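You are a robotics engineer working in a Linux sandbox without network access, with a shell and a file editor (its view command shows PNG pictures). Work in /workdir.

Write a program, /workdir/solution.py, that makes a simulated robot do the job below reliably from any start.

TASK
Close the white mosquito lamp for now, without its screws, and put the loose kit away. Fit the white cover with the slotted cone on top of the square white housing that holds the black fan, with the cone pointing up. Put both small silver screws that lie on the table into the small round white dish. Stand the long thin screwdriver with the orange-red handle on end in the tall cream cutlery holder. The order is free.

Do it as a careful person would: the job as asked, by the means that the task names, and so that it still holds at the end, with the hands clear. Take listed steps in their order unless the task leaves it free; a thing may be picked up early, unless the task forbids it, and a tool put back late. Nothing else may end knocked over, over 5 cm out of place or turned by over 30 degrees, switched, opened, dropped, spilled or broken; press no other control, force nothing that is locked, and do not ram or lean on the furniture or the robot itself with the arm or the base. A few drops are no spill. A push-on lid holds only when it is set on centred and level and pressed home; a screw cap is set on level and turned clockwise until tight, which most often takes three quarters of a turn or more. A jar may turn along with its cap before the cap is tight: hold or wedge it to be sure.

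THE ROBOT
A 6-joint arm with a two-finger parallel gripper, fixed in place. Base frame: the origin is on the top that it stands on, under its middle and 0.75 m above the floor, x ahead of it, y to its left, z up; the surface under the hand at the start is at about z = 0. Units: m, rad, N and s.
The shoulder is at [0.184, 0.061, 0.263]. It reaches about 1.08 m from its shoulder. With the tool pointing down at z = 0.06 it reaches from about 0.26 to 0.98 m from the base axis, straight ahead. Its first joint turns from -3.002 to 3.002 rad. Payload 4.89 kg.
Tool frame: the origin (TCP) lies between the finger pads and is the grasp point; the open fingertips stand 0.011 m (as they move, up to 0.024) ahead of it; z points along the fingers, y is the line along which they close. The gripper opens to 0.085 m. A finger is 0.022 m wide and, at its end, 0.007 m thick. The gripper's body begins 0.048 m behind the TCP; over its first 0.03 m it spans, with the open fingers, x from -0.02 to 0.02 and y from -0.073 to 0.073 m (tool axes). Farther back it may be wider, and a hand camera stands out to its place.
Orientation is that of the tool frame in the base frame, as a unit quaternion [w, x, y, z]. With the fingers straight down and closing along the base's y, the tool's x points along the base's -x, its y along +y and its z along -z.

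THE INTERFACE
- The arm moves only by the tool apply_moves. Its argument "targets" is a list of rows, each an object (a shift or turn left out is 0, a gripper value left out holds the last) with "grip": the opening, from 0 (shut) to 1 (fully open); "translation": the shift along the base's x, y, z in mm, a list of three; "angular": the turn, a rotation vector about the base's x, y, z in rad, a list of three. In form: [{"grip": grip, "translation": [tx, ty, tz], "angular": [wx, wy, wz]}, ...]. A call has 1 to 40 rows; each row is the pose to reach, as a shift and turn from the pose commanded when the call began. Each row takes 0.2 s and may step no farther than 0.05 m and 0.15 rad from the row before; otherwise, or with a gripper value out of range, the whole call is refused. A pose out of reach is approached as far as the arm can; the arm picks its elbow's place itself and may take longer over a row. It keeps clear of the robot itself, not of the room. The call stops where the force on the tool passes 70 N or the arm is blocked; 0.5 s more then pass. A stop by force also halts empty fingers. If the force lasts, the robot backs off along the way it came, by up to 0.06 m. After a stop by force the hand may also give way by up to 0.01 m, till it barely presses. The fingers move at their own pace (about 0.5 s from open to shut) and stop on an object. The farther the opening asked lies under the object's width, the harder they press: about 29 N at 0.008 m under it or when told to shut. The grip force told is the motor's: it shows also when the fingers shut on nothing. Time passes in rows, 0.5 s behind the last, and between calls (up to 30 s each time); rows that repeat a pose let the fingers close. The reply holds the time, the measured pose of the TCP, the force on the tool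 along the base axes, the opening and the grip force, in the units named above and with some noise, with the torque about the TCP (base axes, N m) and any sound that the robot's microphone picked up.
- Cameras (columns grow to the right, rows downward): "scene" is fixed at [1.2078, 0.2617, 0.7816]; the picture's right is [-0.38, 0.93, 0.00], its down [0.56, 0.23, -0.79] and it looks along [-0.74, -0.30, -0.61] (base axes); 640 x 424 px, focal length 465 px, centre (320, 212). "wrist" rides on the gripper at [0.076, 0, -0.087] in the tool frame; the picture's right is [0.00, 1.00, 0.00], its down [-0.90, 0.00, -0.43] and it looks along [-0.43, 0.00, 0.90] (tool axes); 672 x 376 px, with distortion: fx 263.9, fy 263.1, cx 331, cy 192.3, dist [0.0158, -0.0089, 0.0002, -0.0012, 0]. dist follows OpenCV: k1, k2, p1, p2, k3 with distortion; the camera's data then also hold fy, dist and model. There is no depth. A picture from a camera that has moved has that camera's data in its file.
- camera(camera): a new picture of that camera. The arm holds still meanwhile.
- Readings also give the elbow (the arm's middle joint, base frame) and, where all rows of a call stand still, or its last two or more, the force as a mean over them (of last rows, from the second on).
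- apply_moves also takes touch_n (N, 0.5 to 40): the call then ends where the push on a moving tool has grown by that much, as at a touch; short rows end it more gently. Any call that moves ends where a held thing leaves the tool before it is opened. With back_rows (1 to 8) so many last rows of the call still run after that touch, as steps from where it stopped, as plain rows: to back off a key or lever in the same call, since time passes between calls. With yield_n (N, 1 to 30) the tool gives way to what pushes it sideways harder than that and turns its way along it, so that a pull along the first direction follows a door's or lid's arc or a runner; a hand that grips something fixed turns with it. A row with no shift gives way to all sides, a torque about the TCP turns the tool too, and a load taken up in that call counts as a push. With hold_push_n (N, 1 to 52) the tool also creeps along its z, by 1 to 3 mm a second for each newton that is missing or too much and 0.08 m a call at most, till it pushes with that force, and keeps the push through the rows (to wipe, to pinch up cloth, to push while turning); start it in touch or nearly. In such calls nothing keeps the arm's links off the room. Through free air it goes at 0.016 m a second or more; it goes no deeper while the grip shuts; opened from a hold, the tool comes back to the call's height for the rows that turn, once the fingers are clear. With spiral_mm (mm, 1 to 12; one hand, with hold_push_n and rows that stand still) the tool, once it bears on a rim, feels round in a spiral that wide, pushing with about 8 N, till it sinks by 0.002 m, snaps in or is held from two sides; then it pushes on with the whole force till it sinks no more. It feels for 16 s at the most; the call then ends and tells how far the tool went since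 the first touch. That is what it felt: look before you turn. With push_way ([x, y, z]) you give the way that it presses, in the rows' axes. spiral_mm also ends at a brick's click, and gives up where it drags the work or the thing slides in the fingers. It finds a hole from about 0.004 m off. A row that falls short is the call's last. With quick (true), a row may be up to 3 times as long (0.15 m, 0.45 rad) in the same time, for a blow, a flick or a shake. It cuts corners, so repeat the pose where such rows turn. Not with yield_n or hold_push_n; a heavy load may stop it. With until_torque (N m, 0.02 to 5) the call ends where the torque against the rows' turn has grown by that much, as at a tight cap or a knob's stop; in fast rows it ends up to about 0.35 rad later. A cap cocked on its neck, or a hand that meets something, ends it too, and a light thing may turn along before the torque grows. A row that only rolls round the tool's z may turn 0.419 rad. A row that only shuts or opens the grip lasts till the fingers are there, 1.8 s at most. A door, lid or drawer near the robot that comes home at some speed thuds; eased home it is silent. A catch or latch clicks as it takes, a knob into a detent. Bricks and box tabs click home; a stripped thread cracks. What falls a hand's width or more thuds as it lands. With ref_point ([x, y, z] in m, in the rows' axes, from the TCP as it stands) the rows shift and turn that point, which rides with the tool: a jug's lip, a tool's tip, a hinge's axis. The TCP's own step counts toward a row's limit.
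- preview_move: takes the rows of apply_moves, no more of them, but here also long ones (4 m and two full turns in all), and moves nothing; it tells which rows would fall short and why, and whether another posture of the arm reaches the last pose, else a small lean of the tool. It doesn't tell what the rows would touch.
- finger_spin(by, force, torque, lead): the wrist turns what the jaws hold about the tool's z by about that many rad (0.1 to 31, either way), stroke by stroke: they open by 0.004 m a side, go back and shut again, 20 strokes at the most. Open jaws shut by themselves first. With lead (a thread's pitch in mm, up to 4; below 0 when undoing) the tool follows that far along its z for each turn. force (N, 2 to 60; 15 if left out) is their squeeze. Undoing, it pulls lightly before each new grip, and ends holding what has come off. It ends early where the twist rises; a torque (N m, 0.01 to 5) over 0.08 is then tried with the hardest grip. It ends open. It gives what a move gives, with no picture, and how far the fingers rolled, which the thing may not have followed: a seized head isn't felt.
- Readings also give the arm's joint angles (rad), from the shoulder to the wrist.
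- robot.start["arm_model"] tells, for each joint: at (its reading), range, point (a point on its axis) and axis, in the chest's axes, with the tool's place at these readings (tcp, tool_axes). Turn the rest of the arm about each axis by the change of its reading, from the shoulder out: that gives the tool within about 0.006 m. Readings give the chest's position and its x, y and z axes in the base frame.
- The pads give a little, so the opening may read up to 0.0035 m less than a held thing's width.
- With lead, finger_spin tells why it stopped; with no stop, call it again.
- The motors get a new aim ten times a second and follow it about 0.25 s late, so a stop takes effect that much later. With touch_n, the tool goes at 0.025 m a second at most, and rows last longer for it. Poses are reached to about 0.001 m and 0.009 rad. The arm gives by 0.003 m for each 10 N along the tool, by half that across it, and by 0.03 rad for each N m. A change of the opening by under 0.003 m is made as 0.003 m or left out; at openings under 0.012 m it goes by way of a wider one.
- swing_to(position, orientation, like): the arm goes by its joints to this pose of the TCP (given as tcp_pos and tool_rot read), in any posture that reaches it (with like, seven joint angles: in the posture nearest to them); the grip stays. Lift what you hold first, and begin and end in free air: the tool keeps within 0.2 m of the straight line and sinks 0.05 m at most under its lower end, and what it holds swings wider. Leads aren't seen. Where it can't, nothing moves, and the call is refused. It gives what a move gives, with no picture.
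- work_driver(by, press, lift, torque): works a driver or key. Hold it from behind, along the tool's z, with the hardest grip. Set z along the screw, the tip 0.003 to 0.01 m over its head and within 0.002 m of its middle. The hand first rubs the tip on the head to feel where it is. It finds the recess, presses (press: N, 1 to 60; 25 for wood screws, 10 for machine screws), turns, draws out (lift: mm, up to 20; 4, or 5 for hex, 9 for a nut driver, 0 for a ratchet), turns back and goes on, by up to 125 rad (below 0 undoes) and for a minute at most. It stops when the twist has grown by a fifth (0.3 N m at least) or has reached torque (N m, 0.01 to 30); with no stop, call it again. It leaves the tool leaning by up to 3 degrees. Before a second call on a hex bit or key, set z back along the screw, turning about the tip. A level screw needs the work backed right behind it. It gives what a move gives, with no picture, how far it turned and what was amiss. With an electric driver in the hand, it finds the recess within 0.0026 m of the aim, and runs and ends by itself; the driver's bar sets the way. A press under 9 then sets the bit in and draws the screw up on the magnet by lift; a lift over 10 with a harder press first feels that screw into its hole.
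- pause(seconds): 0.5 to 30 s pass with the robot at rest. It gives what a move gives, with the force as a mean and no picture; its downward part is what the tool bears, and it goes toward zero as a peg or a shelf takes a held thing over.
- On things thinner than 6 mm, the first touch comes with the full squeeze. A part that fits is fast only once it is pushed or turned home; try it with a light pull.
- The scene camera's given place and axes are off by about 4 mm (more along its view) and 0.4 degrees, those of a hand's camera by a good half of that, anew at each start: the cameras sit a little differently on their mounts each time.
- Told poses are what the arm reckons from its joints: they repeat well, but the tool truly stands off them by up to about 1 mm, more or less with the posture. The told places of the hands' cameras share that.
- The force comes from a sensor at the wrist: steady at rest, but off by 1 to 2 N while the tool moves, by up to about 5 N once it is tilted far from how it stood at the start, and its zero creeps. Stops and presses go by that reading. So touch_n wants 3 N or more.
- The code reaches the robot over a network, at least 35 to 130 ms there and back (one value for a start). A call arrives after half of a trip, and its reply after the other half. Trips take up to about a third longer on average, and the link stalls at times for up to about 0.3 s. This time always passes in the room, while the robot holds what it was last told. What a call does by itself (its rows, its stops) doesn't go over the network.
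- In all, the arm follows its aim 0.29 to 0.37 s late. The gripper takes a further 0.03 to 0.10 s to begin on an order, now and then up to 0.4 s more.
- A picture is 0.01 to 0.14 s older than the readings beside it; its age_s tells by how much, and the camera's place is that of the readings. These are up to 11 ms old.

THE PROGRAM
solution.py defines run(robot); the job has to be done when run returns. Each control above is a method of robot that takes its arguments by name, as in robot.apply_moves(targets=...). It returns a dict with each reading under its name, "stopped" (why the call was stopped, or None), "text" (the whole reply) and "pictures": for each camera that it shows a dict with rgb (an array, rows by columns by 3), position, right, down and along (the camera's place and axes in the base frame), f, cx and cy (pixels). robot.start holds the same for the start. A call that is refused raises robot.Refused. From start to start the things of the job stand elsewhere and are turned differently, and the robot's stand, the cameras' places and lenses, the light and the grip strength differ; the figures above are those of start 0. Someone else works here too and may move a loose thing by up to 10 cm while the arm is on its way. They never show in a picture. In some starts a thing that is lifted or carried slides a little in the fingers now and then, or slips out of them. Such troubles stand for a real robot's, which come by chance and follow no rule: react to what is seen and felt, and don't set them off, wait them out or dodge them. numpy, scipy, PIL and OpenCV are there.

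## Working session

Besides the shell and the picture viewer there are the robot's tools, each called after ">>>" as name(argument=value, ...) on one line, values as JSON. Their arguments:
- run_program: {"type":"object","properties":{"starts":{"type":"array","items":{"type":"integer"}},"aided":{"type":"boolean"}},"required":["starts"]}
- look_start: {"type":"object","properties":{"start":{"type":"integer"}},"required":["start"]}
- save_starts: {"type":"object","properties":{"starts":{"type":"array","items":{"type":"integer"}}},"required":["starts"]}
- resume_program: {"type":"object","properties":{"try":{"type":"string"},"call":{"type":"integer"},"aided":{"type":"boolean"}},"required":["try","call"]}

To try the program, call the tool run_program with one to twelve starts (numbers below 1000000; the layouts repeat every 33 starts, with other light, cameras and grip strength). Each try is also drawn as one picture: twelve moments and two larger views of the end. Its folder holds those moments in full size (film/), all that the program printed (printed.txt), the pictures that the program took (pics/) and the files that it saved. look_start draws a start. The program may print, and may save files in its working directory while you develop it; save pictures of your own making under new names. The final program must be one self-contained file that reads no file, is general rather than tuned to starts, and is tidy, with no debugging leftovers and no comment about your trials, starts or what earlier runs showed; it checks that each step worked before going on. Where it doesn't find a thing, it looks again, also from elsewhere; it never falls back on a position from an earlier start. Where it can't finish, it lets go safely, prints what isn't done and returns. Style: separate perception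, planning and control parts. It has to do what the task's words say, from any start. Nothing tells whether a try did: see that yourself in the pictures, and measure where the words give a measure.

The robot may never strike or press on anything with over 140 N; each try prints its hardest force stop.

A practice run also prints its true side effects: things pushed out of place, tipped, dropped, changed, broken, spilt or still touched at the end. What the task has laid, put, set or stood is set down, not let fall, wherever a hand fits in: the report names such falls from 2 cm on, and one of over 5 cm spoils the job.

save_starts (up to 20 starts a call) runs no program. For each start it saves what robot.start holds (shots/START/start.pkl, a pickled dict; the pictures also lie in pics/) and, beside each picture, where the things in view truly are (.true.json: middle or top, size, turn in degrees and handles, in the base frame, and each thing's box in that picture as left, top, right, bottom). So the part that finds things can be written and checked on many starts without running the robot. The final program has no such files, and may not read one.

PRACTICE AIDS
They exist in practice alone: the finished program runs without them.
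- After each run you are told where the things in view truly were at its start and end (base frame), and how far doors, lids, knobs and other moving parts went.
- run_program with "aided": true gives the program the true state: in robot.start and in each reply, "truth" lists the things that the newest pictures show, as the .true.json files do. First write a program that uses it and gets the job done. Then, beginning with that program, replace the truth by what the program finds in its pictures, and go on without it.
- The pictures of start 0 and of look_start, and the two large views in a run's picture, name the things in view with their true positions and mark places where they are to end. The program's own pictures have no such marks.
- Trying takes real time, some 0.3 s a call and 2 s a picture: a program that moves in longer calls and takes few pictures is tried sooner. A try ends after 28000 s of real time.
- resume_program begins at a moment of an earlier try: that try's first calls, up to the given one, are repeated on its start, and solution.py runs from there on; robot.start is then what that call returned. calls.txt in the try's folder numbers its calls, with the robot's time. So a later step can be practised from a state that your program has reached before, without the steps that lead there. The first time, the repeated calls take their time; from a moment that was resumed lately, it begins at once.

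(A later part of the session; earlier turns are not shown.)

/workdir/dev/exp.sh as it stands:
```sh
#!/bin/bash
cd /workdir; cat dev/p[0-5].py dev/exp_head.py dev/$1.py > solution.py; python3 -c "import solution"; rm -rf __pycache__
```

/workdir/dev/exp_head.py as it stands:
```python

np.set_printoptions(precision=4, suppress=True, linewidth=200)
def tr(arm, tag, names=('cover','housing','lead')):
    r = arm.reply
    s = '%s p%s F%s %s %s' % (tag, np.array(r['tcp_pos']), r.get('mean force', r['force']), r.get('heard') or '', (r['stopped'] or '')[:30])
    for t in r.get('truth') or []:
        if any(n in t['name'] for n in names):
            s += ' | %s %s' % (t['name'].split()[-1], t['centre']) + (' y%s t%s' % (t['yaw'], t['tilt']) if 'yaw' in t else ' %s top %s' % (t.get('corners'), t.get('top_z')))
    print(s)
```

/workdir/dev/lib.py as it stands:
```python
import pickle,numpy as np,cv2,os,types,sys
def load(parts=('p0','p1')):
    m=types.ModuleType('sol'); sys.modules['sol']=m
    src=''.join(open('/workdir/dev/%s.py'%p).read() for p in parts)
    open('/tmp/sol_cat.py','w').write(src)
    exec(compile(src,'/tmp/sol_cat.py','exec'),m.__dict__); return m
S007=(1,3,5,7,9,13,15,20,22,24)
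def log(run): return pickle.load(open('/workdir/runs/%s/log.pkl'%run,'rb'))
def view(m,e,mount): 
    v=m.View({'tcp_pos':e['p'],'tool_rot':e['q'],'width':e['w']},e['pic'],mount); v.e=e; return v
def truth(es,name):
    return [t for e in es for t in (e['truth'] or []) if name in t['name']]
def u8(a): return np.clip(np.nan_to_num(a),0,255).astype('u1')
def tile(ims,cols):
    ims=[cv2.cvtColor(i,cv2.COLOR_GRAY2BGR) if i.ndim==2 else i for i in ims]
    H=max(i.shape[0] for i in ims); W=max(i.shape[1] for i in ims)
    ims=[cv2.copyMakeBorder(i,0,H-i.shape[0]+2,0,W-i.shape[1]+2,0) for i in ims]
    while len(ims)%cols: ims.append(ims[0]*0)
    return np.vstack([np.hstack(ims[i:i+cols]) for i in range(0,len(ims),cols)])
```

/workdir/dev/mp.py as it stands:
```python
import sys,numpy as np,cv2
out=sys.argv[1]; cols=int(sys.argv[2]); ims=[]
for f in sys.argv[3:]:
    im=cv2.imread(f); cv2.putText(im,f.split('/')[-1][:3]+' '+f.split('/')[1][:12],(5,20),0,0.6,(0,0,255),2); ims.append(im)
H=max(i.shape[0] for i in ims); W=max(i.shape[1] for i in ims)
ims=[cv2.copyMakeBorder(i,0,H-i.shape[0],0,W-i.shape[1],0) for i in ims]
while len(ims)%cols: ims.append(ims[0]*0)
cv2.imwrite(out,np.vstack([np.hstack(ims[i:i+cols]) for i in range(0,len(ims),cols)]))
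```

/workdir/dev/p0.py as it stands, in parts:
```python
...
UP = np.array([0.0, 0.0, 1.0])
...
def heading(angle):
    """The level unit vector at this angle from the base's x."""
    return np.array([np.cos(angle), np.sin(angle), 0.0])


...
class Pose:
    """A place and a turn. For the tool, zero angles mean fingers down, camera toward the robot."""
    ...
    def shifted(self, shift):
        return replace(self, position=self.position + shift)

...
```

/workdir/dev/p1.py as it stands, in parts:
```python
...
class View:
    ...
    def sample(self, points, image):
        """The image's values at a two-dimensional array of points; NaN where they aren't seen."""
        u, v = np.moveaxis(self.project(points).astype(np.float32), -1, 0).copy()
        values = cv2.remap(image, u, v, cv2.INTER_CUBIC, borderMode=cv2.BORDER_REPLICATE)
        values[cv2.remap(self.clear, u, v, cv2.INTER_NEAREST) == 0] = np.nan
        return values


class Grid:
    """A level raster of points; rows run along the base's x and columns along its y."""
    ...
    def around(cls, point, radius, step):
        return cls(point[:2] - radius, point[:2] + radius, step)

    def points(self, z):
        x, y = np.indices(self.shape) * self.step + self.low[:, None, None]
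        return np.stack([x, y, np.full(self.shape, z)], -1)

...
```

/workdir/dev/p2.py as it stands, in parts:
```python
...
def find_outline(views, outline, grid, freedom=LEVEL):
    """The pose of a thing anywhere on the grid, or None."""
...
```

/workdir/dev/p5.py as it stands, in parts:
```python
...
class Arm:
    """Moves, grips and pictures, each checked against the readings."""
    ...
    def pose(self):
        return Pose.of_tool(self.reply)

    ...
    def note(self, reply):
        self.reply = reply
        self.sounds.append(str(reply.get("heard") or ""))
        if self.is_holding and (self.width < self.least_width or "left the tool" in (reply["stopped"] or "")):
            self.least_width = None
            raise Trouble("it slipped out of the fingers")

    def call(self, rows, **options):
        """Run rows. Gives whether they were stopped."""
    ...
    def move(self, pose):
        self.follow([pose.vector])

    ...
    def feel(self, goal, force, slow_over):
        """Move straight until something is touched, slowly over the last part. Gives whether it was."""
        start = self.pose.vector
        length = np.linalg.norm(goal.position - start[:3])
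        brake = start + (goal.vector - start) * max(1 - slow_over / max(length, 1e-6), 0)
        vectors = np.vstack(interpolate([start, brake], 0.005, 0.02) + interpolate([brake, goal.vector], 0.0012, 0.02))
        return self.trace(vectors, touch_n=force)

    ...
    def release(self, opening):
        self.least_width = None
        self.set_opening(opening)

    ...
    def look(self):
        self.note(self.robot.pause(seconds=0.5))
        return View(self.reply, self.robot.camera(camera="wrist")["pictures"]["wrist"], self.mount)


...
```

```bash
cd /workdir && head -12 runs/011_start0/printed.txt | cut -c1-330; ls runs/011_start0/pics; python3 dev/mp.py /tmp/a.png 2 $(ls runs/011_start0/pics/*wrist.png | tail -4)
```

```text
start p[ 0.611  -0.2189  0.1754] F[-0.3, -0.08, -0.44]   | cover [0.611, -0.218, 0.131] y88.0 t1 | housing [0.612, -0.218, 0.04] y87.0 t0 | lead [0.573, -0.19, 0.078] [[0.56, -0.178, 0.085], [0.576, -0.218, 0.069], [0.577, -0.218, 0.067], [0.574, -0.172, 0.082]] top 0.087
aside p[ 0.5989 -0.2057  0.166 ] F[0.2, -0.3, 0.5]   | cover [0.599, -0.206, 0.122] y88.0 t0 | housing [0.612, -0.218, 0.04] y87.0 t0 | lead [0.573, -0.19, 0.078] [[0.56, -0.178, 0.085], [0.576, -0.218, 0.069], [0.577, -0.218, 0.067], [0.574, -0.172, 0.082]] top 0.087
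rim p[ 0.5992 -0.2063  0.1499] F[0.4, -0.5, -0.4]  stopped in row 17: the force o | cover [0.598, -0.206, 0.105] y88.0 t4 | housing [0.611, -0.219, 0.04] y86.0 t0 | lead [0.573, -0.19, 0.078] [[0.56, -0.177, 0.084], [0.575, -0.218, 0.069], [0.577, -0.219, 0.067], [0.575, -0.172, 0.082]] top 0.086
up p[ 0.5992 -0.2065  0.1509] F[-0.2, 0.1, -0.5]   | cover [0.598, -0.206, 0.107] y87.0 t4 | housing [0.611, -0.219, 0.04] y86.0 t0 | lead [0.573, -0.19, 0.078] [[0.56, -0.177, 0.085], [0.575, -0.218, 0.069], [0.577, -0.219, 0.067], [0.575, -0.172, 0.082]] top 0.087
sweep 0.014 p[ 0.601  -0.2087  0.1497] F[-0.1, 0.2, -0.1]   | cover [0.6, -0.208, 0.105] y88.0 t4 | housing [0.611, -0.219, 0.04] y86.0 t0 | lead [0.573, -0.19, 0.078] [[0.56, -0.179, 0.084], [0.575, -0.218, 0.069], [0.577, -0.219, 0.067], [0.575, -0.173, 0.082]] top 0.086
sweep 0.01 p[ 0.6042 -0.211   0.1508] F[-0.5, 0.3, 0.4]   | cover [0.603, -0.21, 0.106] y88.0 t3 | housing [0.611, -0.219, 0.04] y86.0 t0 | lead [0.575, -0.191, 0.079] [[0.574, -0.218, 0.072], [0.577, -0.219, 0.067], [0.585, -0.178, 0.079], [0.571, -0.174, 0.086]] top 0.087
sweep 0.006 p[ 0.6069 -0.2147  0.1508] F[-0.5, 0.2, 0.0]   | cover [0.606, -0.214, 0.106] y88.0 t4 | housing [0.611, -0.219, 0.04] y86.0 t0 | lead [0.576, -0.192, 0.079] [[0.574, -0.218, 0.072], [0.577, -0.219, 0.067], [0.586, -0.179, 0.078], [0.572, -0.176, 0.087]] top 0.088
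sweep 0.003 p[ 0.6098 -0.2166  0.1497] F[-0.8, 0.0, -0.2]   | cover [0.609, -0.216, 0.105] y87.0 t4 | housing [0.611, -0.219, 0.04] y86.0 t0 | lead [0.578, -0.193, 0.078] [[0.574, -0.218, 0.072], [0.577, -0.219, 0.067], [0.59, -0.18, 0.078], [0.576, -0.177, 0.086]] top 0.086
sweep 0 p[ 0.6106 -0.219   0.151 ] F[-0.7, -0.1, -0.2]   | cover [0.61, -0.218, 0.106] y88.0 t3 | housing [0.611, -0.219, 0.04] y86.0 t0 | lead [0.579, -0.193, 0.078] [[0.574, -0.218, 0.072], [0.577, -0.219, 0.067], [0.59, -0.18, 0.078], [0.576, -0.177, 0.087]] top 0.087
press p[ 0.611 -0.219  0.146] F[-0.9, 0.1, 1.2] snap stopped in row 11: the force o | cover [0.611, -0.219, 0.101] y88.0 t0 | housing [0.611, -0.219, 0.04] y86.0 t0 | lead [0.58, -0.194, 0.076] [[0.574, -0.218, 0.072], [0.577, -0.218, 0.067], [0.595, -0.185, 0.075], [0.582, -0.177, 0.08]] top 0.08
pull 1 p[ 0.6121 -0.2184  0.1462] F[-0.5, -0.5, -1.6]  
    p[ 0.6121 -0.2185  0.1463] F[-0.41, -0.29, -1.66]   | cover [0.612, -0.218, 0.102] y88.0 t0 | housing [0.612, -0.218, 0.041] y86.0 t0
217_wrist.json
217_wrist.png
224_wrist.json
224_wrist.png
231_wrist.json
231_wrist.png
253_wrist.json
253_wrist.png
```

View /tmp/a.png

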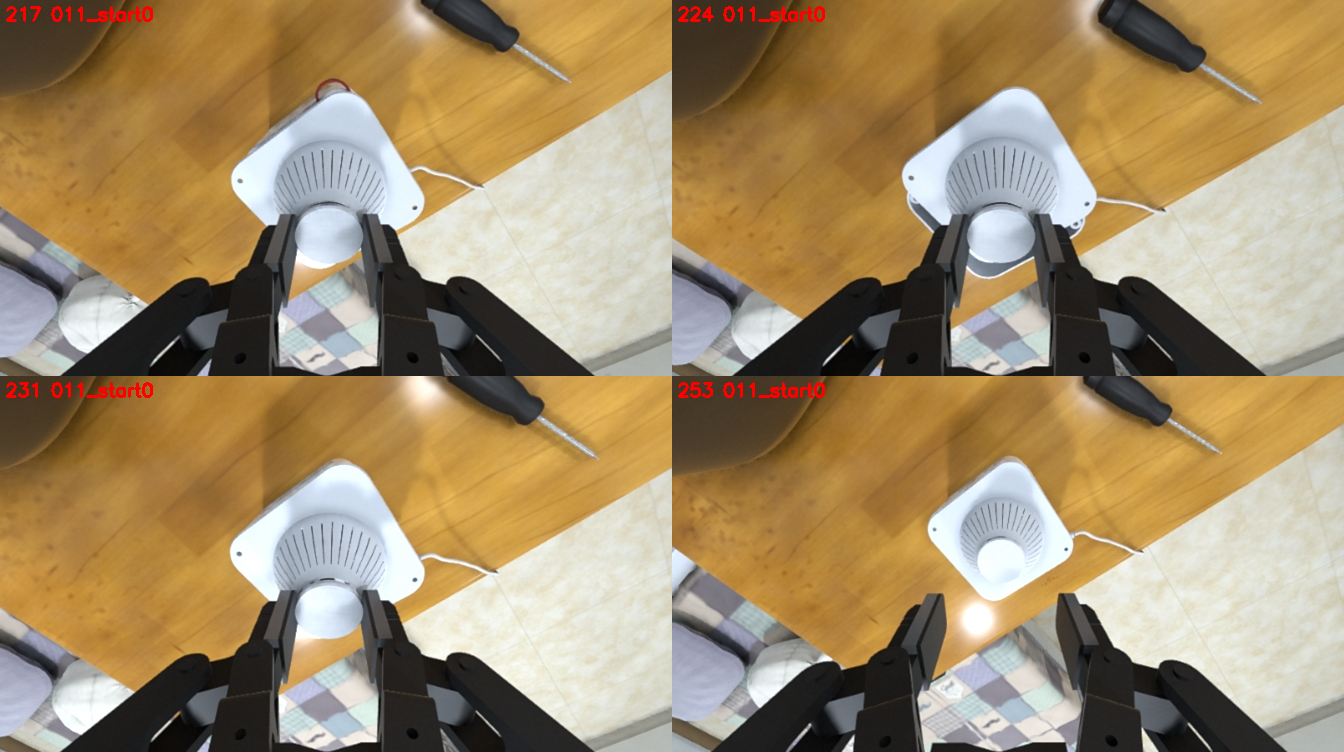

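```bash
cd /workdir
cat > dev/e2.py <<'E'
def run(robot):
    arm = Arm(robot); arm.least_width = 0.026
    arm.move(Pose(np.array([0.65, -0.1, 0.42]), 0.0))
    for k, (z, p) in enumerate((((0.78, 0.31, 0.54), (0.88, 0.13, 0.54)), ((0.9, 0.36, -0.15), (0.88, 0.13, 0.54)))):
        z = np.array(z); z /= np.linalg.norm(z)
        y = np.cross(UP, z); y /= np.linalg.norm(y); x = np.cross(y, z)
        q = Rotation.from_matrix(np.column_stack([x, y, z])).as_quat()
        try:
            arm.note(robot.swing_to(position=list(p), orientation=[q[3], q[0], q[1], q[2]]))
        except Exception as e:
            print(e)
        robot.pause(seconds=0.5); robot.camera(camera='scene'); tr(arm, 'shown', ())
E
dev/exp.sh e2
```

```text
(no output)
```

>>> resume_program(try="010_start0", call=181, aided=false)

```text
start 0: the program ran to its end; ended at 333 s after 7 calls; force stops 0; side effects: cone cover is still touched; picture: runs/012_start0/film.png
truly, at the start (base frame, m): slotted cone cover middle [0.63, -0.36, 0.027], turned 90.0 degrees; mosquito lamp housing middle [0.612, -0.218, 0.04], turned 87.0 degrees; small dish middle [0.64, 0.3, 0.011], turned 90.0 degrees; red screwdriver middle [0.641, 0.146, 0.006], turned 94.0 degrees; cutlery holder middle [0.543, 0.05, 0.11], turned 81.0 degrees; warm button middle [0.382, -0.386, 0.186], slid to -0.0 (shut 0.0, open 0.002); cook button middle [0.402, -0.364, 0.186], slid to -0.0 (shut 0.0, open 0.002); rice cooker lid middle [0.3, -0.279, 0.173], turned to 0.1 degrees (shut 0.0, open 88.0); rice cooker middle [0.3, -0.275, 0.079], turned 97.0 degrees; rice cooker handle middle [0.284, -0.155, 0.13], turned to -0.0 degrees (shut 0.0, open 98.0)
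truly, at the end (base frame, m): slotted cone cover middle [0.65, -0.1, 0.376], turned 125.0 degrees; mosquito lamp housing middle [0.612, -0.218, 0.04], turned 87.0 degrees; long screw middle [0.627, 0.301, 0.006], turned -128.0 degrees; small dish middle [0.64, 0.3, 0.011], turned 90.0 degrees; long screw middle [0.651, 0.302, 0.006], turned 180.0 degrees; red screwdriver middle [0.565, 0.046, 0.113], turned 81.0 degrees; cutlery holder middle [0.543, 0.05, 0.11], turned 81.0 degrees; fan lead middle [0.573, -0.19, 0.078]; fan rotor middle [0.611, -0.218, 0.066], turned to 5.0 degrees (shut 0.0, open 360.0); lamp fan middle [0.611, -0.218, 0.065], turned 84.0 degrees; black screwdriver middle [0.625, -0.046, 0.011], turned -64.0 degrees; cook button middle [0.402, -0.364, 0.186], slid to -0.0 (shut 0.0, open 0.002)
truly, parts that move: warm button slides from 0 (shut) to 2 (open) mm: -0 at the start, -0 to -0 on the way, -0 at the end; cook button slides from 0 (shut) to 2 (open) mm: -0 at the start, -0 to -0 on the way, -0 at the end; rice cooker lid turns from 0 (shut) to 88 (open) degrees: 0.1 at the start, 0.1 to 0.1 on the way, 0.1 at the end; rice cooker handle turns from 0 (shut) to 98 (open) degrees: -0 at the start, -0 to -0 on the way, -0 at the end; fan rotor turns from 0 (shut) to 360 (open) degrees: 5 at the start, 5 to 5 on the way, 5 at the end
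it found no way there; nothing moved
shown p[ 0.6502 -0.0999  0.4203] F[-0.2, -0.2, -0.3]  
it found no way there; nothing moved
shown p[ 0.6502 -0.0999  0.4203] F[-0.2, -0.2, -0.3]
```

```bash
cd /workdir && cat > dev/e2.py <<'E'
def run(robot):
    arm = Arm(robot); arm.least_width = 0.026
    arm.move(Pose(np.array([0.65, -0.1, 0.42]), 0.3))
    arm.move(Pose(np.array([0.8, 0.1, 0.55]), 0.3, -1.0))
    ax = np.array([np.sin(0.3), -np.cos(0.3), 0])
    for k in range(3):
        arm.call([{'angular': (ax * 0.1 * i).tolist(), 'translation': [8. * i, 3. * i, 2. * i]} for i in range(1, 5)])
        robot.pause(seconds=0.5); robot.camera(camera='scene'); tr(arm, 'shown', ())
E
dev/exp.sh e2
```

```text
(no output)
```

>>> resume_program(try="010_start0", call=181, aided=false)

```text
start 0: the program ran to its end; ended at 343 s after 11 calls; force stops 0; side effects: cone cover tipped; cone cover is still touched; picture: runs/013_start0/film.png
truly, at the start (base frame, m): slotted cone cover middle [0.63, -0.36, 0.027], turned 90.0 degrees; mosquito lamp housing middle [0.612, -0.218, 0.04], turned 87.0 degrees; small dish middle [0.64, 0.3, 0.011], turned 90.0 degrees; red screwdriver middle [0.641, 0.146, 0.006], turned 94.0 degrees; cutlery holder middle [0.543, 0.05, 0.11], turned 81.0 degrees; warm button middle [0.382, -0.386, 0.186], slid to -0.0 (shut 0.0, open 0.002); cook button middle [0.402, -0.364, 0.186], slid to -0.0 (shut 0.0, open 0.002); rice cooker lid middle [0.3, -0.279, 0.173], turned to 0.1 degrees (shut 0.0, open 88.0); rice cooker middle [0.3, -0.275, 0.079], turned 97.0 degrees; rice cooker handle middle [0.284, -0.155, 0.13], turned to -0.0 degrees (shut 0.0, open 98.0)
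truly, at the end (base frame, m): slotted cone cover middle [0.93, 0.147, 0.601], turned 85.0 degrees; mosquito lamp housing middle [0.612, -0.218, 0.04], turned 87.0 degrees; small dish middle [0.64, 0.3, 0.011], turned 90.0 degrees; red screwdriver middle [0.565, 0.046, 0.113], turned 81.0 degrees; cutlery holder middle [0.543, 0.05, 0.11], turned 81.0 degrees
truly, parts that move: warm button slides from 0 (shut) to 2 (open) mm: -0 at the start, -0 to -0 on the way, -0 at the end; cook button slides from 0 (shut) to 2 (open) mm: -0 at the start, -0 to -0 on the way, -0 at the end; rice cooker lid turns from 0 (shut) to 88 (open) degrees: 0.1 at the start, 0.1 to 0.1 on the way, 0.1 at the end; rice cooker handle turns from 0 (shut) to 98 (open) degrees: -0 at the start, -0 to -0 on the way, -0 at the end; fan rotor turns from 0 (shut) to 360 (open) degrees: 5 at the start, 5 to 5 on the way, 5 at the end
shown p[0.8324 0.1118 0.5584] F[-2.2, -2.7, -2.0]  
shown p[0.8641 0.1238 0.5661] F[-3.2, -4.0, -1.4]  
shown p[0.896  0.1361 0.5747] F[-5.4, -4.4, -0.9]
```

```bash
cd /workdir && python3 - <<'E'
import glob,cv2,numpy as np
fs=sorted(glob.glob('runs/013_start0/pics/*scene.png'))[-3:]
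cv2.imwrite('/tmp/a.png',np.hstack([cv2.resize(cv2.imread(f)[60:300,190:450],None,fx=2,fy=2,interpolation=cv2.INTER_CUBIC) for f in fs]))
E
```

```text
(no output)
```

View /tmp/a.png

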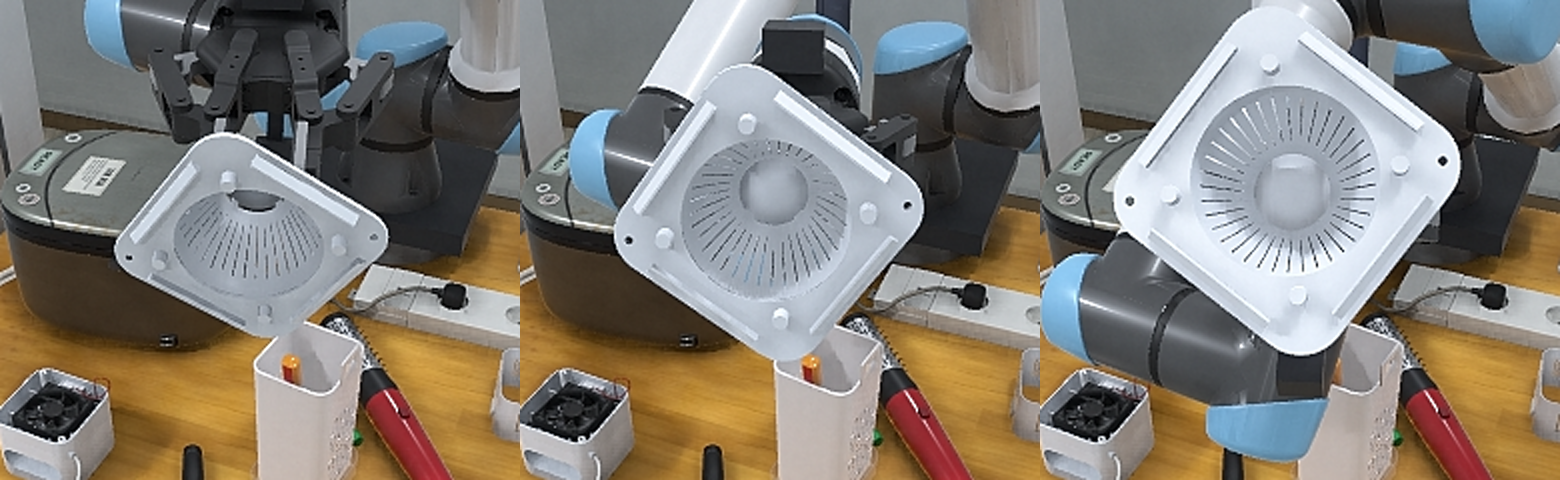

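```bash
cd /workdir && python3 - <<'E'
import sys; sys.path.insert(0,'dev')
from lib import *
m=load(('p0','p1','p2','p3'))
L=log('010_start0'); ims=[]; ims2=[]
for i in (27,30,33,178):
    v=view(m,L[i],np.zeros(6)); g=m.Grid.around(np.array([0.612,-0.218,0]),0.07,0.0004)
    P=g.points(0.083); rgb=L[i]['pic']['rgb'].astype('f4')
    ims.append(u8(np.dstack([v.sample(P,np.ascontiguousarray(rgb[...,c])) for c in (2,1,0)])))
    ims2.append(u8(v.sample(P,v.redness)*800))
cv2.imwrite('/tmp/a.png',tile(ims+ims2,4))
E
```

```text
(no output)
```

View /tmp/a.png

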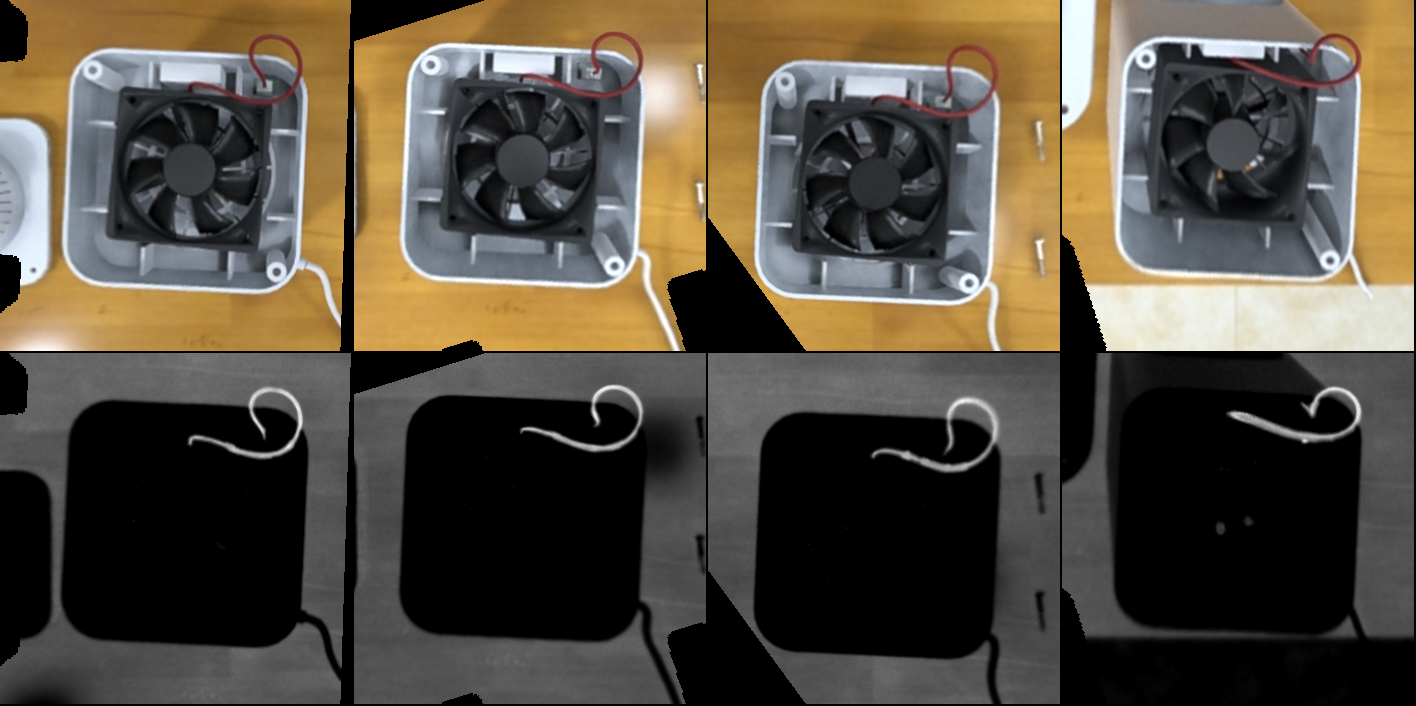

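```bash
cd /workdir && cat > dev/e3.py <<'E'
def run(robot):
    arm = Arm(robot); arm.least_width = 0.026
    arm.look()
    seat = Pose(np.array([0.6114, -0.2187, 0.1458]), np.radians(-37.7))
    def lead(tag):
        t = [t for t in arm.reply['truth'] if 'lead' in t['name']]
        c = [t for t in arm.reply['truth'] if 'cover' in t['name']][0]
        h = [t for t in arm.reply['truth'] if 'housing' in t['name']][0]
        if t:
            k = (np.array(t[0]['corners']) - [0.612, -0.218, 0]) * 1000
            print(tag, 'z%.4f' % arm.pose.position[2], 'xmin %.0f ymax %.0f top %.0f' % (k[:, 0].min(), k[:, 1].max(), t[0]['top_z'] * 1000), np.round((np.array(t[0]['centre']) - [0.612, -0.218, 0]) * 1000), 't', c['tilt'], h['centre'][:2], arm.reply.get('heard') or '')
    for dx, dy, h in ((-20, 20, 7), (-14, 14, 7), (-25, 15, 7), (-30, 25, 7), (-20, 20, 8.5), (-20, 8, 7), (-20, 20, 7)):
        d = np.array([dx, dy, 0]) / 1000
        print('---', dx, dy, h)
        arm.move(seat.shifted(d + 0.025 * UP)); lead('above')
        arm.feel(seat.shifted(d + h / 1000 * UP), 3.0, 0.006); lead('low')
        arm.feel(seat.shifted(h / 1000 * UP), 3.0, 0.05); lead('swept')
        arm.feel(seat.shifted(0.0035 * UP), 3.0, 0.05); lead('down')
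        arm.move(seat.shifted(0.025 * UP))
E
dev/exp.sh e3
```

```text
(no output)
```

>>> resume_program(try="010_start0", call=181, aided=true)

```text
start 0: the program ran to its end; ended at 417 s after 39 calls; force stops 0; side effects: cone cover is still touched; picture: runs/014_start0/film.png
truly, at the start (base frame, m): slotted cone cover middle [0.63, -0.36, 0.027], turned 90.0 degrees; mosquito lamp housing middle [0.612, -0.218, 0.04], turned 87.0 degrees; small dish middle [0.64, 0.3, 0.011], turned 90.0 degrees; red screwdriver middle [0.641, 0.146, 0.006], turned 94.0 degrees; cutlery holder middle [0.543, 0.05, 0.11], turned 81.0 degrees; warm button middle [0.382, -0.386, 0.186], slid to -0.0 (shut 0.0, open 0.002); cook button middle [0.402, -0.364, 0.186], slid to -0.0 (shut 0.0, open 0.002); rice cooker lid middle [0.3, -0.279, 0.173], turned to 0.1 degrees (shut 0.0, open 88.0); rice cooker middle [0.3, -0.275, 0.079], turned 97.0 degrees; rice cooker handle middle [0.284, -0.155, 0.13], turned to -0.0 degrees (shut 0.0, open 98.0)
truly, at the end (base frame, m): slotted cone cover middle [0.611, -0.219, 0.126], turned 88.0 degrees; mosquito lamp housing middle [0.612, -0.218, 0.04], turned 87.0 degrees; small dish middle [0.64, 0.3, 0.011], turned 90.0 degrees; red screwdriver middle [0.565, 0.046, 0.113], turned 81.0 degrees; cutlery holder middle [0.543, 0.05, 0.11], turned 81.0 degrees; fan rotor middle [0.611, -0.218, 0.066], turned to 14.4 degrees (shut 0.0, open 360.0); lamp fan middle [0.611, -0.218, 0.065], turned 84.0 degrees; black screwdriver middle [0.625, -0.046, 0.011], turned -64.0 degrees; rice cooker lid middle [0.3, -0.279, 0.173], turned to 0.1 degrees (shut 0.0, open 88.0); clear drip tray middle [0.543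, 0.049, 0.013], turned 81.0 degrees; rice cooker middle [0.3, -0.275, 0.079], turned 97.0 degrees; rice cooker handle middle [0.284, -0.155, 0.13], turned to -0.0 degrees (shut 0.0, open 98.0); marker cap middle [0.463, 0.076, 0.008], turned -39.0 degrees; lamp cord middle [0.743, -0.119, -0.189]; hot air brush middle [0.443, 0.12, 0.024], turned 92.0 degrees
truly, parts that move: warm button slides from 0 (shut) to 2 (open) mm: -0 at the start, -0 to -0 on the way, -0 at the end; cook button slides from 0 (shut) to 2 (open) mm: -0 at the start, -0 to -0 on the way, -0 at the end; rice cooker lid turns from 0 (shut) to 88 (open) degrees: 0.1 at the start, 0.1 to 0.1 on the way, 0.1 at the end; rice cooker handle turns from 0 (shut) to 98 (open) degrees: -0 at the start, -0 to -0 on the way, -0 at the end; fan rotor turns from 0 (shut) to 360 (open) degrees: 5 at the start, 5 to 14.4 on the way, 14.4 at the end
--- -20 20 7
above z0.1707 xmin -52 ymax 46 top 87 [-39.  28.  78.] t 0 [0.612, -0.218] 
low z0.1533 xmin -52 ymax 46 top 87 [-39.  28.  78.] t 0 [0.612, -0.218] 
swept z0.1523 xmin -38 ymax 32 top 86 [-30.  19.  78.] t 0 [0.612, -0.218] 
down z0.1501 xmin -38 ymax 32 top 84 [-30.  18.  77.] t 0 [0.612, -0.218] 
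--- -14 14 7
above z0.1708 xmin -45 ymax 32 top 88 [-33.  22.  79.] t 0 [0.612, -0.218] 
low z0.1526 xmin -45 ymax 32 top 87 [-33.  22.  78.] t 1 [0.612, -0.218] 
swept z0.1525 xmin -38 ymax 32 top 87 [-30.  19.  78.] t 1 [0.612, -0.218] 
down z0.1493 xmin -38 ymax 32 top 83 [-30.  18.  77.] t 1 [0.612, -0.218] 
--- -25 15 7
above z0.1712 xmin -44 ymax 32 top 87 [-32.  21.  78.] t 1 [0.612, -0.218] 
low z0.1531 xmin -44 ymax 32 top 87 [-32.  21.  78.] t 1 [0.612, -0.218] 
swept z0.1523 xmin -38 ymax 32 top 91 [-27.  20.  78.] t 0 [0.612, -0.218] 
down z0.1499 xmin -38 ymax 32 top 89 [-27.  20.  77.] t 1 [0.612, -0.218] 
--- -30 25 7
above z0.1710 xmin -38 ymax 32 top 90 [-31.  21.  78.] t 0 [0.612, -0.218] 
low z0.1532 xmin -38 ymax 32 top 90 [-31.  21.  78.] t 1 [0.612, -0.218] 
swept z0.1526 xmin -38 ymax 32 top 91 [-28.  19.  77.] t 0 [0.612, -0.218] 
down z0.1502 xmin -38 ymax 32 top 89 [-27.  19.  76.] t 1 [0.612, -0.218] 
--- -20 20 8.5
above z0.1705 xmin -38 ymax 32 top 90 [-31.  21.  78.] t 0 [0.612, -0.218] 
low z0.1540 xmin -38 ymax 32 top 90 [-31.  21.  78.] t 1 [0.612, -0.218] 
swept z0.1541 xmin -38 ymax 32 top 90 [-27.  19.  77.] t 0 [0.612, -0.218] 
down z0.1500 xmin -38 ymax 32 top 89 [-27.  19.  76.] t 0 [0.612, -0.218] 
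--- -20 8 7
above z0.1708 xmin -38 ymax 32 top 90 [-30.  21.  78.] t 0 [0.612, -0.218] 
low z0.1529 xmin -38 ymax 32 top 90 [-30.  21.  78.] t 0 [0.612, -0.218] 
swept z0.1522 xmin -38 ymax 32 top 90 [-27.  20.  77.] t 0 [0.612, -0.218] 
down z0.1498 xmin -38 ymax 32 top 89 [-27.  19.  76.] t 0 [0.612, -0.218] 
--- -20 20 7
above z0.1705 xmin -38 ymax 32 top 90 [-30.  21.  78.] t 0 [0.612, -0.218] 
low z0.1532 xmin -38 ymax 32 top 90 [-30.  21.  78.] t 0 [0.612, -0.218] 
swept z0.1526 xmin -38 ymax 32 top 91 [-28.  19.  77.] t 0 [0.612, -0.218] 
down z0.1494 xmin -38 ymax 32 top 88 [-27.  19.  76.] t 0 [0.612, -0.218]
```

```bash
cd /workdir
cat > dev/e4.py <<'E'
def run(robot):
    arm = Arm(robot); arm.least_width = 0.026
    arm.look()
    seat = Pose(np.array([0.6114, -0.2187, 0.1458]), np.radians(-37.7))
    d = np.array([-0.016, 0.012, 0])
    off = replace(seat.shifted([0.0014, -0.0012, 0]), yaw=seat.yaw + 0.02)
    arm.move(seat.shifted(d + 0.025 * UP))
    arm.feel(seat.shifted(d + 0.007 * UP), 3.0, 0.006)
    arm.feel(off.shifted(0.007 * UP), 3.0, 0.05); tr(arm, 'swept')
    arm.feel(off.shifted(-0.006 * UP), 12.0, 0.05); tr(arm, 'press', ('cover', 'housing'))
    arm.call([{}] * 10, hold_push_n=14.0, spiral_mm=2.5); tr(arm, 'spiral', ('cover', 'housing')); print(arm.reply['text'].split('chest axes')[1][50:])
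    arm.move(seat.shifted(0.003 * UP)); arm.note(robot.pause(seconds=1.5)); tr(arm, 'pull', ('cover', 'housing'))
    arm.feel(seat.shifted(-0.006 * UP), 6.0, 0.05); tr(arm, 'press')
    arm.release(0.054); tr(arm, 'release', ())
    arm.move(seat.shifted(0.06 * UP))
E
dev/exp.sh e4
```

```text
(no output)
```

>>> resume_program(try="010_start0", call=181, aided=true)

```text
start 0: the program ran to its end; ended at 351 s after 12 calls; force stops 0; side effects: none; picture: runs/015_start0/film.png
truly, at the start (base frame, m): slotted cone cover middle [0.63, -0.36, 0.027], turned 90.0 degrees; mosquito lamp housing middle [0.612, -0.218, 0.04], turned 87.0 degrees; small dish middle [0.64, 0.3, 0.011], turned 90.0 degrees; red screwdriver middle [0.641, 0.146, 0.006], turned 94.0 degrees; cutlery holder middle [0.543, 0.05, 0.11], turned 81.0 degrees; warm button middle [0.382, -0.386, 0.186], slid to -0.0 (shut 0.0, open 0.002); cook button middle [0.402, -0.364, 0.186], slid to -0.0 (shut 0.0, open 0.002); rice cooker lid middle [0.3, -0.279, 0.173], turned to 0.1 degrees (shut 0.0, open 88.0); rice cooker middle [0.3, -0.275, 0.079], turned 97.0 degrees; rice cooker handle middle [0.284, -0.155, 0.13], turned to -0.0 degrees (shut 0.0, open 98.0)
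truly, at the end (base frame, m): slotted cone cover middle [0.612, -0.22, 0.103], turned 88.0 degrees; mosquito lamp housing middle [0.611, -0.219, 0.04], turned 86.0 degrees; small dish middle [0.64, 0.3, 0.011], turned 90.0 degrees; red screwdriver middle [0.565, 0.046, 0.113], turned 81.0 degrees; cutlery holder middle [0.543, 0.05, 0.11], turned 81.0 degrees; fan rotor middle [0.612, -0.219, 0.066], turned to 4.7 degrees (shut 0.0, open 360.0); black screwdriver middle [0.625, -0.046, 0.011], turned -64.0 degrees; rice cooker lid middle [0.3, -0.279, 0.173], turned to 0.1 degrees (shut 0.0, open 88.0); clear drip tray middle [0.543, 0.049, 0.013], turned 81.0 degrees; rice cooker handle middle [0.284, -0.155, 0.13], turned to -0.0 degrees (shut 0.0, open 98.0); rice cooker middle [0.3, -0.275, 0.079], turned 97.0 degrees; marker cap middle [0.463, 0.076, 0.008], turned -39.0 degrees; hot air brush middle [0.443, 0.12, 0.024], turned 92.0 degrees; silica gel sachet middle [0.341, -0.473, 0.004]; lamp cord middle [0.743, -0.12, -0.189]
truly, parts that move: warm button slides from 0 (shut) to 2 (open) mm: -0 at the start, -0 to -0 on the way, -0 at the end; cook button slides from 0 (shut) to 2 (open) mm: -0 at the start, -0 to -0 on the way, -0 at the end; rice cooker lid turns from 0 (shut) to 88 (open) degrees: 0.1 at the start, 0.1 to 0.1 on the way, 0.1 at the end; rice cooker handle turns from 0 (shut) to 98 (open) degrees: -0 at the start, -0 to -0 on the way, -0 at the end; fan rotor turns from 0 (shut) to 360 (open) degrees: 5 at the start, 4.7 to 5 on the way, 4.7 at the end
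swept p[ 0.6122 -0.2195  0.1519] F[-0.4, 0.3, -0.1]   | cover [0.612, -0.219, 0.108] y89.0 t0 | housing [0.612, -0.218, 0.04] y87.0 t0 | lead [0.58, -0.193, 0.079] [[0.573, -0.18, 0.086], [0.576, -0.218, 0.069], [0.577, -0.218, 0.067], [0.591, -0.18, 0.083]] top 0.086
press p[ 0.6124 -0.2197  0.1472] F[-0.3, -0.6, 1.5]  stopped in row 12: the force o | cover [0.613, -0.22, 0.103] y88.0 t0 | housing [0.612, -0.219, 0.04] y88.0 t0
spiral p[ 0.6116 -0.2192  0.1457] F[-2.25, 1.0, 8.17] snap stopped in row 10: it sank and | cover [0.612, -0.219, 0.101] y89.0 t0 | housing [0.612, -0.219, 0.04] y88.0 t0
0]]
heard: snap
stopped in row 10: it sank and bears again, or is held from two sides; the commanded pose is now the measured one
pull p[ 0.6111 -0.2184  0.1487] F[-0.39, 0.02, -0.64] pop  | cover [0.611, -0.218, 0.104] y87.0 t2 | housing [0.61, -0.218, 0.04] y87.0 t0
press p[ 0.6116 -0.219   0.1461] F[0.0, 0.3, 0.7] snap stopped in row 7: the force on | cover [0.612, -0.219, 0.102] y87.0 t0 | housing [0.611, -0.219, 0.04] y86.0 t0 | lead [0.578, -0.19, 0.076] [[0.568, -0.175, 0.08], [0.576, -0.219, 0.069], [0.578, -0.219, 0.067], [0.581, -0.171, 0.081]] top 0.081
release p[ 0.6116 -0.219   0.146 ] F[-0.29, -0.27, 0.02] pop
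```

```bash
cd /workdir && cat > dev/e4.py <<'E'
def run(robot):
    arm = Arm(robot); arm.least_width = 0.026
    arm.look()
    seat = Pose(np.array([0.6114, -0.2187, 0.1458]), np.radians(-37.7))
    d = heading(np.radians(132)) * 0.033; H = 0.008
    arm.move(seat.shifted(d + 0.025 * UP))
    arm.feel(seat.shifted(d + H * UP), 3.0, 0.006)
    arm.feel(seat.shifted(H * UP), 3.0, 0.05); tr(arm, 'swept')
    arm.feel(seat.shifted(-0.006 * UP), 12.0, 0.05); tr(arm, 'press', ('cover',))
    arm.move(seat.shifted(0.003 * UP)); arm.note(robot.pause(seconds=1.5)); tr(arm, 'pull', ())
    arm.feel(seat.shifted(-0.006 * UP), 6.0, 0.05); tr(arm, 'press', ('lead',))
    arm.release(0.054); tr(arm, 'release', ())
    arm.move(seat.shifted(0.06 * UP))
E
dev/exp.sh e4
```

```text
(no output)
```

>>> resume_program(try="010_start0", call=181, aided=true)

```text
start 0: the program ran to its end; ended at 351 s after 12 calls; force stops 0; side effects: none; picture: runs/016_start0/film.png
truly, at the start (base frame, m): slotted cone cover middle [0.63, -0.36, 0.027], turned 90.0 degrees; mosquito lamp housing middle [0.612, -0.218, 0.04], turned 87.0 degrees; small dish middle [0.64, 0.3, 0.011], turned 90.0 degrees; red screwdriver middle [0.641, 0.146, 0.006], turned 94.0 degrees; cutlery holder middle [0.543, 0.05, 0.11], turned 81.0 degrees; warm button middle [0.382, -0.386, 0.186], slid to -0.0 (shut 0.0, open 0.002); cook button middle [0.402, -0.364, 0.186], slid to -0.0 (shut 0.0, open 0.002); rice cooker lid middle [0.3, -0.279, 0.173], turned to 0.1 degrees (shut 0.0, open 88.0); rice cooker middle [0.3, -0.275, 0.079], turned 97.0 degrees; rice cooker handle middle [0.284, -0.155, 0.13], turned to -0.0 degrees (shut 0.0, open 98.0)
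truly, at the end (base frame, m): slotted cone cover middle [0.612, -0.219, 0.101], turned 87.0 degrees; mosquito lamp housing middle [0.612, -0.219, 0.04], turned 87.0 degrees; small dish middle [0.64, 0.3, 0.011], turned 90.0 degrees; red screwdriver middle [0.565, 0.046, 0.113], turned 81.0 degrees; cutlery holder middle [0.543, 0.05, 0.11], turned 81.0 degrees; fan rotor middle [0.612, -0.218, 0.066], turned to 6.5 degrees (shut 0.0, open 360.0); black screwdriver middle [0.625, -0.046, 0.011], turned -64.0 degrees; rice cooker lid middle [0.3, -0.279, 0.173], turned to 0.1 degrees (shut 0.0, open 88.0); clear drip tray middle [0.543, 0.049, 0.013], turned 81.0 degrees; rice cooker handle middle [0.284, -0.155, 0.13], turned to -0.0 degrees (shut 0.0, open 98.0); rice cooker middle [0.3, -0.275, 0.079], turned 97.0 degrees; marker cap middle [0.463, 0.076, 0.008], turned -39.0 degrees; hot air brush middle [0.443, 0.12, 0.024], turned 92.0 degrees; silica gel sachet middle [0.341, -0.473, 0.004]; lamp cord middle [0.743, -0.12, -0.189]
truly, parts that move: warm button slides from 0 (shut) to 2 (open) mm: -0 at the start, -0 to -0 on the way, -0 at the end; cook button slides from 0 (shut) to 2 (open) mm: -0 at the start, -0 to -0 on the way, -0 at the end; rice cooker lid turns from 0 (shut) to 88 (open) degrees: 0.1 at the start, 0.1 to 0.1 on the way, 0.1 at the end; rice cooker handle turns from 0 (shut) to 98 (open) degrees: -0 at the start, -0 to -0 on the way, -0 at the end; fan rotor turns from 0 (shut) to 360 (open) degrees: 5 at the start, 5 to 6.9 on the way, 6.5 at the end
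swept p[ 0.6108 -0.2184  0.1537] F[-0.7, 0.5, -0.2]   | cover [0.611, -0.218, 0.109] y88.0 t0 | housing [0.612, -0.218, 0.04] y87.0 t0 | lead [0.581, -0.199, 0.078] [[0.575, -0.218, 0.072], [0.577, -0.218, 0.067], [0.598, -0.194, 0.078], [0.574, -0.186, 0.068]] top 0.088
press p[ 0.6112 -0.2183  0.1457] F[-1.1, -0.1, 1.3] snap stopped in row 13: the force o | cover [0.611, -0.218, 0.101] y88.0 t0
pull p[ 0.6116 -0.2192  0.148 ] F[-0.99, -0.26, -2.02]  
press p[ 0.6121 -0.2192  0.1458] F[-0.1, -0.1, 0.1]  stopped in row 7: the force on | lead [0.583, -0.2, 0.075] [[0.575, -0.218, 0.072], [0.578, -0.219, 0.067], [0.601, -0.197, 0.075], [0.574, -0.186, 0.068]] top 0.08
release p[ 0.6121 -0.2192  0.1458] F[-0.37, -0.05, 0.01]
```

```bash
cd /workdir
cat > dev/dishset.py <<'E'
import sys,glob; sys.path.insert(0,'/workdir/dev')
from lib import *
m=load(('p0','p1','p2','p3'))
mounts=pickle.load(open('/workdir/dev/mounts.pkl','rb'))
def collect(runs):
    out=[]
    for run in runs:
        L=log(run); n=0; last=None
        for i,e in enumerate(L):
            tag=e['tag']
            if 'lay_screw' in tag and 'release' in tag: n+=1
            if 'pic' not in e: continue
            if run.startswith('007'):
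                if not 'dish' in tag or e['p'][2]>0.2: continue
                d=truth([e],'small dish')
                if not d: continue
                c=np.array(d[0]['centre']); k=sum(np.linalg.norm(np.array(t['centre'])-c)<0.04 for t in truth([e],'screw') if 'driver' not in t['name'])
                if e['w']<0.02: continue
            else:
                if not ('put_screws_away/views_of' in tag): continue
                c=np.array(e['p']); k=n
            v=view(m,e,np.zeros(6)); p=m.find_outline([v],m.DISH,m.Grid.around(c,0.12,0.002))
            if p is not None: out.append((run,i,k,v,p))
    return out
E
python3 - <<'E'
import sys; sys.path.insert(0,'/workdir/dev')
from dishset import *
print(sorted({e['tag'] for e in log('007_start1')}))
D=collect(['007_start%d'%s for s in S007]+['010_start0'])
print([(r[4:],i,int(k)) for r,i,k,v,p in D])
ims=[]
for r,i,k,v,p in D:
    g=m.Grid.around(p.position,0.04,0.0005); ims.append(u8(v.sample(g.points(0.006),v.grey)))
cv2.imwrite('/tmp/a.png',tile(ims,9))
E
```

```text
['calib', 'coverdone', 'coverdown', 'coverfar', 'coverheld', 'covernear', 'coveron', 'coverover', 'coverover2', 'dishdone', 'dishnear', 'driverdone', 'driverdown', 'driverfar', 'driverheld', 'driverhigh', 'driverin', 'drivernear', 'driverover', 'driververt', 'screwdown', 'screwheld', 'screwnear', 'screwsearch', 'survey']
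[('start0', 79, 1), ('start0', 82, 1), ('start0', 86, 1), ('start0', 89, 1), ('start0', 92, 1), ('start0', 96, 1), ('start0', 150, 2), ('start0', 154, 2)]
```

View /tmp/a.png

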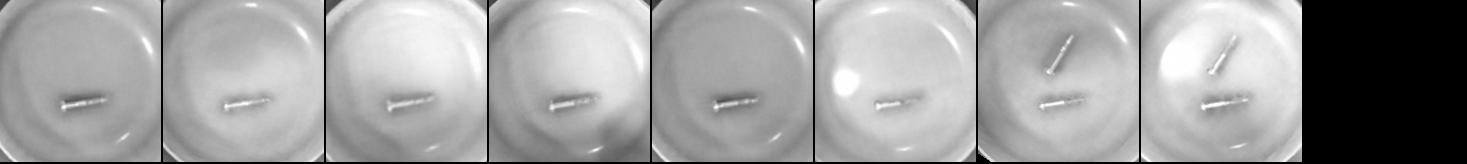

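```bash
cd /workdir && python3 - <<'E'
import sys; sys.path.insert(0,'/workdir/dev')
from lib import *
for e in log('007_start1'):
    if 'dish' in e['tag']: print(e['tag'],e['p'],e['w'],[(t['name'],t['centre']) for t in e['truth'] if 'screw' in t['name'] or 'dish' in t['name']])
E
sed -i "s/if not 'dish' in tag or e\['p'\]\[2\]>0.2: continue/if tag!='dishdone': continue/; /if e\['w'\]<0.02: continue/d" dev/dishset.py
sed -i "s/c=np.array(d\[0\]\['centre'\]); k=.*/c=np.array(d[0]['centre']); k=sum(np.linalg.norm(np.array(t['centre'])-c)<0.04 for t in truth([e],'long screw'))/" dev/dishset.py
python3 - <<'E'
import sys; sys.path.insert(0,'/workdir/dev')
from dishset import *
D=collect(['007_start%d'%s for s in S007]+['010_start0'])
print([(r[9:],i,int(k)) for r,i,k,v,p in D])
ims=[];ims2=[]
for r,i,k,v,p in D:
    g=m.Grid.around(p.position,0.04,0.0005); grey=v.sample(g.points(0.006),v.grey); ims.append(u8(grey))
    grey=np.nan_to_num(grey,nan=150)
    fine=cv2.GaussianBlur(grey,(0,0),1.0); ground=cv2.medianBlur(np.clip(fine,1,255).astype('u1'),21)
    ims2.append(u8(np.abs(fine/ground-1)*1500))
cv2.imwrite('/tmp/a.png',np.vstack([tile(ims,10),tile(ims2,10)]))
E
```

```text
dishnear [0.6401, 0.3004, 0.0702] 0.0 [('small dish', [0.64, 0.3, 0.011]), ('red screwdriver', [0.641, 0.146, 0.006]), ('black screwdriver', [0.625, -0.046, 0.011])]
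dishnear [0.6408, 0.3128, 0.0453] 0.0 [('small dish', [0.64, 0.3, 0.011]), ('red screwdriver', [0.641, 0.146, 0.006]), ('black screwdriver', [0.625, -0.046, 0.011])]
dishdone [0.6402, 0.3123, 0.0888] 0.0139 [('small dish', [0.64, 0.3, 0.011]), ('long screw', [0.65, -0.108, 0.002]), ('red screwdriver', [0.641, 0.146, 0.006]), ('black screwdriver', [0.625, -0.046, 0.011])]
dishnear [0.6398, 0.3002, 0.0697] 0.0053 [('long screw', [0.639, 0.298, 0.049]), ('small dish', [0.64, 0.3, 0.011]), ('red screwdriver', [0.641, 0.146, 0.006]), ('black screwdriver', [0.625, -0.046, 0.011])]
dishnear [0.6399, 0.2879, 0.0452] 0.0053 [('long screw', [0.639, 0.286, 0.024]), ('small dish', [0.64, 0.3, 0.011]), ('red screwdriver', [0.641, 0.146, 0.006]), ('black screwdriver', [0.625, -0.046, 0.011])]
dishdone [0.6395, 0.2879, 0.0894] 0.0139 [('long screw', [0.639, 0.287, 0.006]), ('small dish', [0.64, 0.3, 0.011]), ('long screw', [0.65, -0.108, 0.002]), ('red screwdriver', [0.641, 0.146, 0.006]), ('black screwdriver', [0.625, -0.046, 0.011])]
dishnear [0.6398, 0.3003, 0.0699] 0.0056 [('long screw', [0.639, 0.287, 0.006]), ('small dish', [0.64, 0.3, 0.011]), ('long screw', [0.638, 0.298, 0.049]), ('red screwdriver', [0.641, 0.146, 0.006]), ('black screwdriver', [0.625, -0.046, 0.011])]
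dishnear [0.6393, 0.3123, 0.0448] 0.0056 [('long screw', [0.639, 0.287, 0.006]), ('small dish', [0.64, 0.3, 0.011]), ('long screw', [0.638, 0.31, 0.023]), ('red screwdriver', [0.641, 0.146, 0.006]), ('black screwdriver', [0.625, -0.046, 0.011])]
dishdone [0.6403, 0.3117, 0.089] 0.0139 [('long screw', [0.639, 0.287, 0.006]), ('small dish', [0.64, 0.3, 0.011]), ('long screw', [0.638, 0.31, 0.006]), ('red screwdriver', [0.641, 0.146, 0.006]), ('black screwdriver', [0.625, -0.046, 0.011])]
[('5', 18, 0), ('5', 25, 1), ('5', 32, 2), ('13', 18, 0), ('13', 25, 1), ('13', 32, 2), ('15', 18, 0), ('15', 25, 1), ('15', 32, 2), ('20', 18, 0), ('20', 25, 1), ('20', 32, 2), ('0', 79, 1), ('0', 82, 1), ('0', 86, 1), ('0', 89, 1), ('0', 92, 1), ('0', 96, 1), ('0', 150, 2), ('0', 154, 2)]
```

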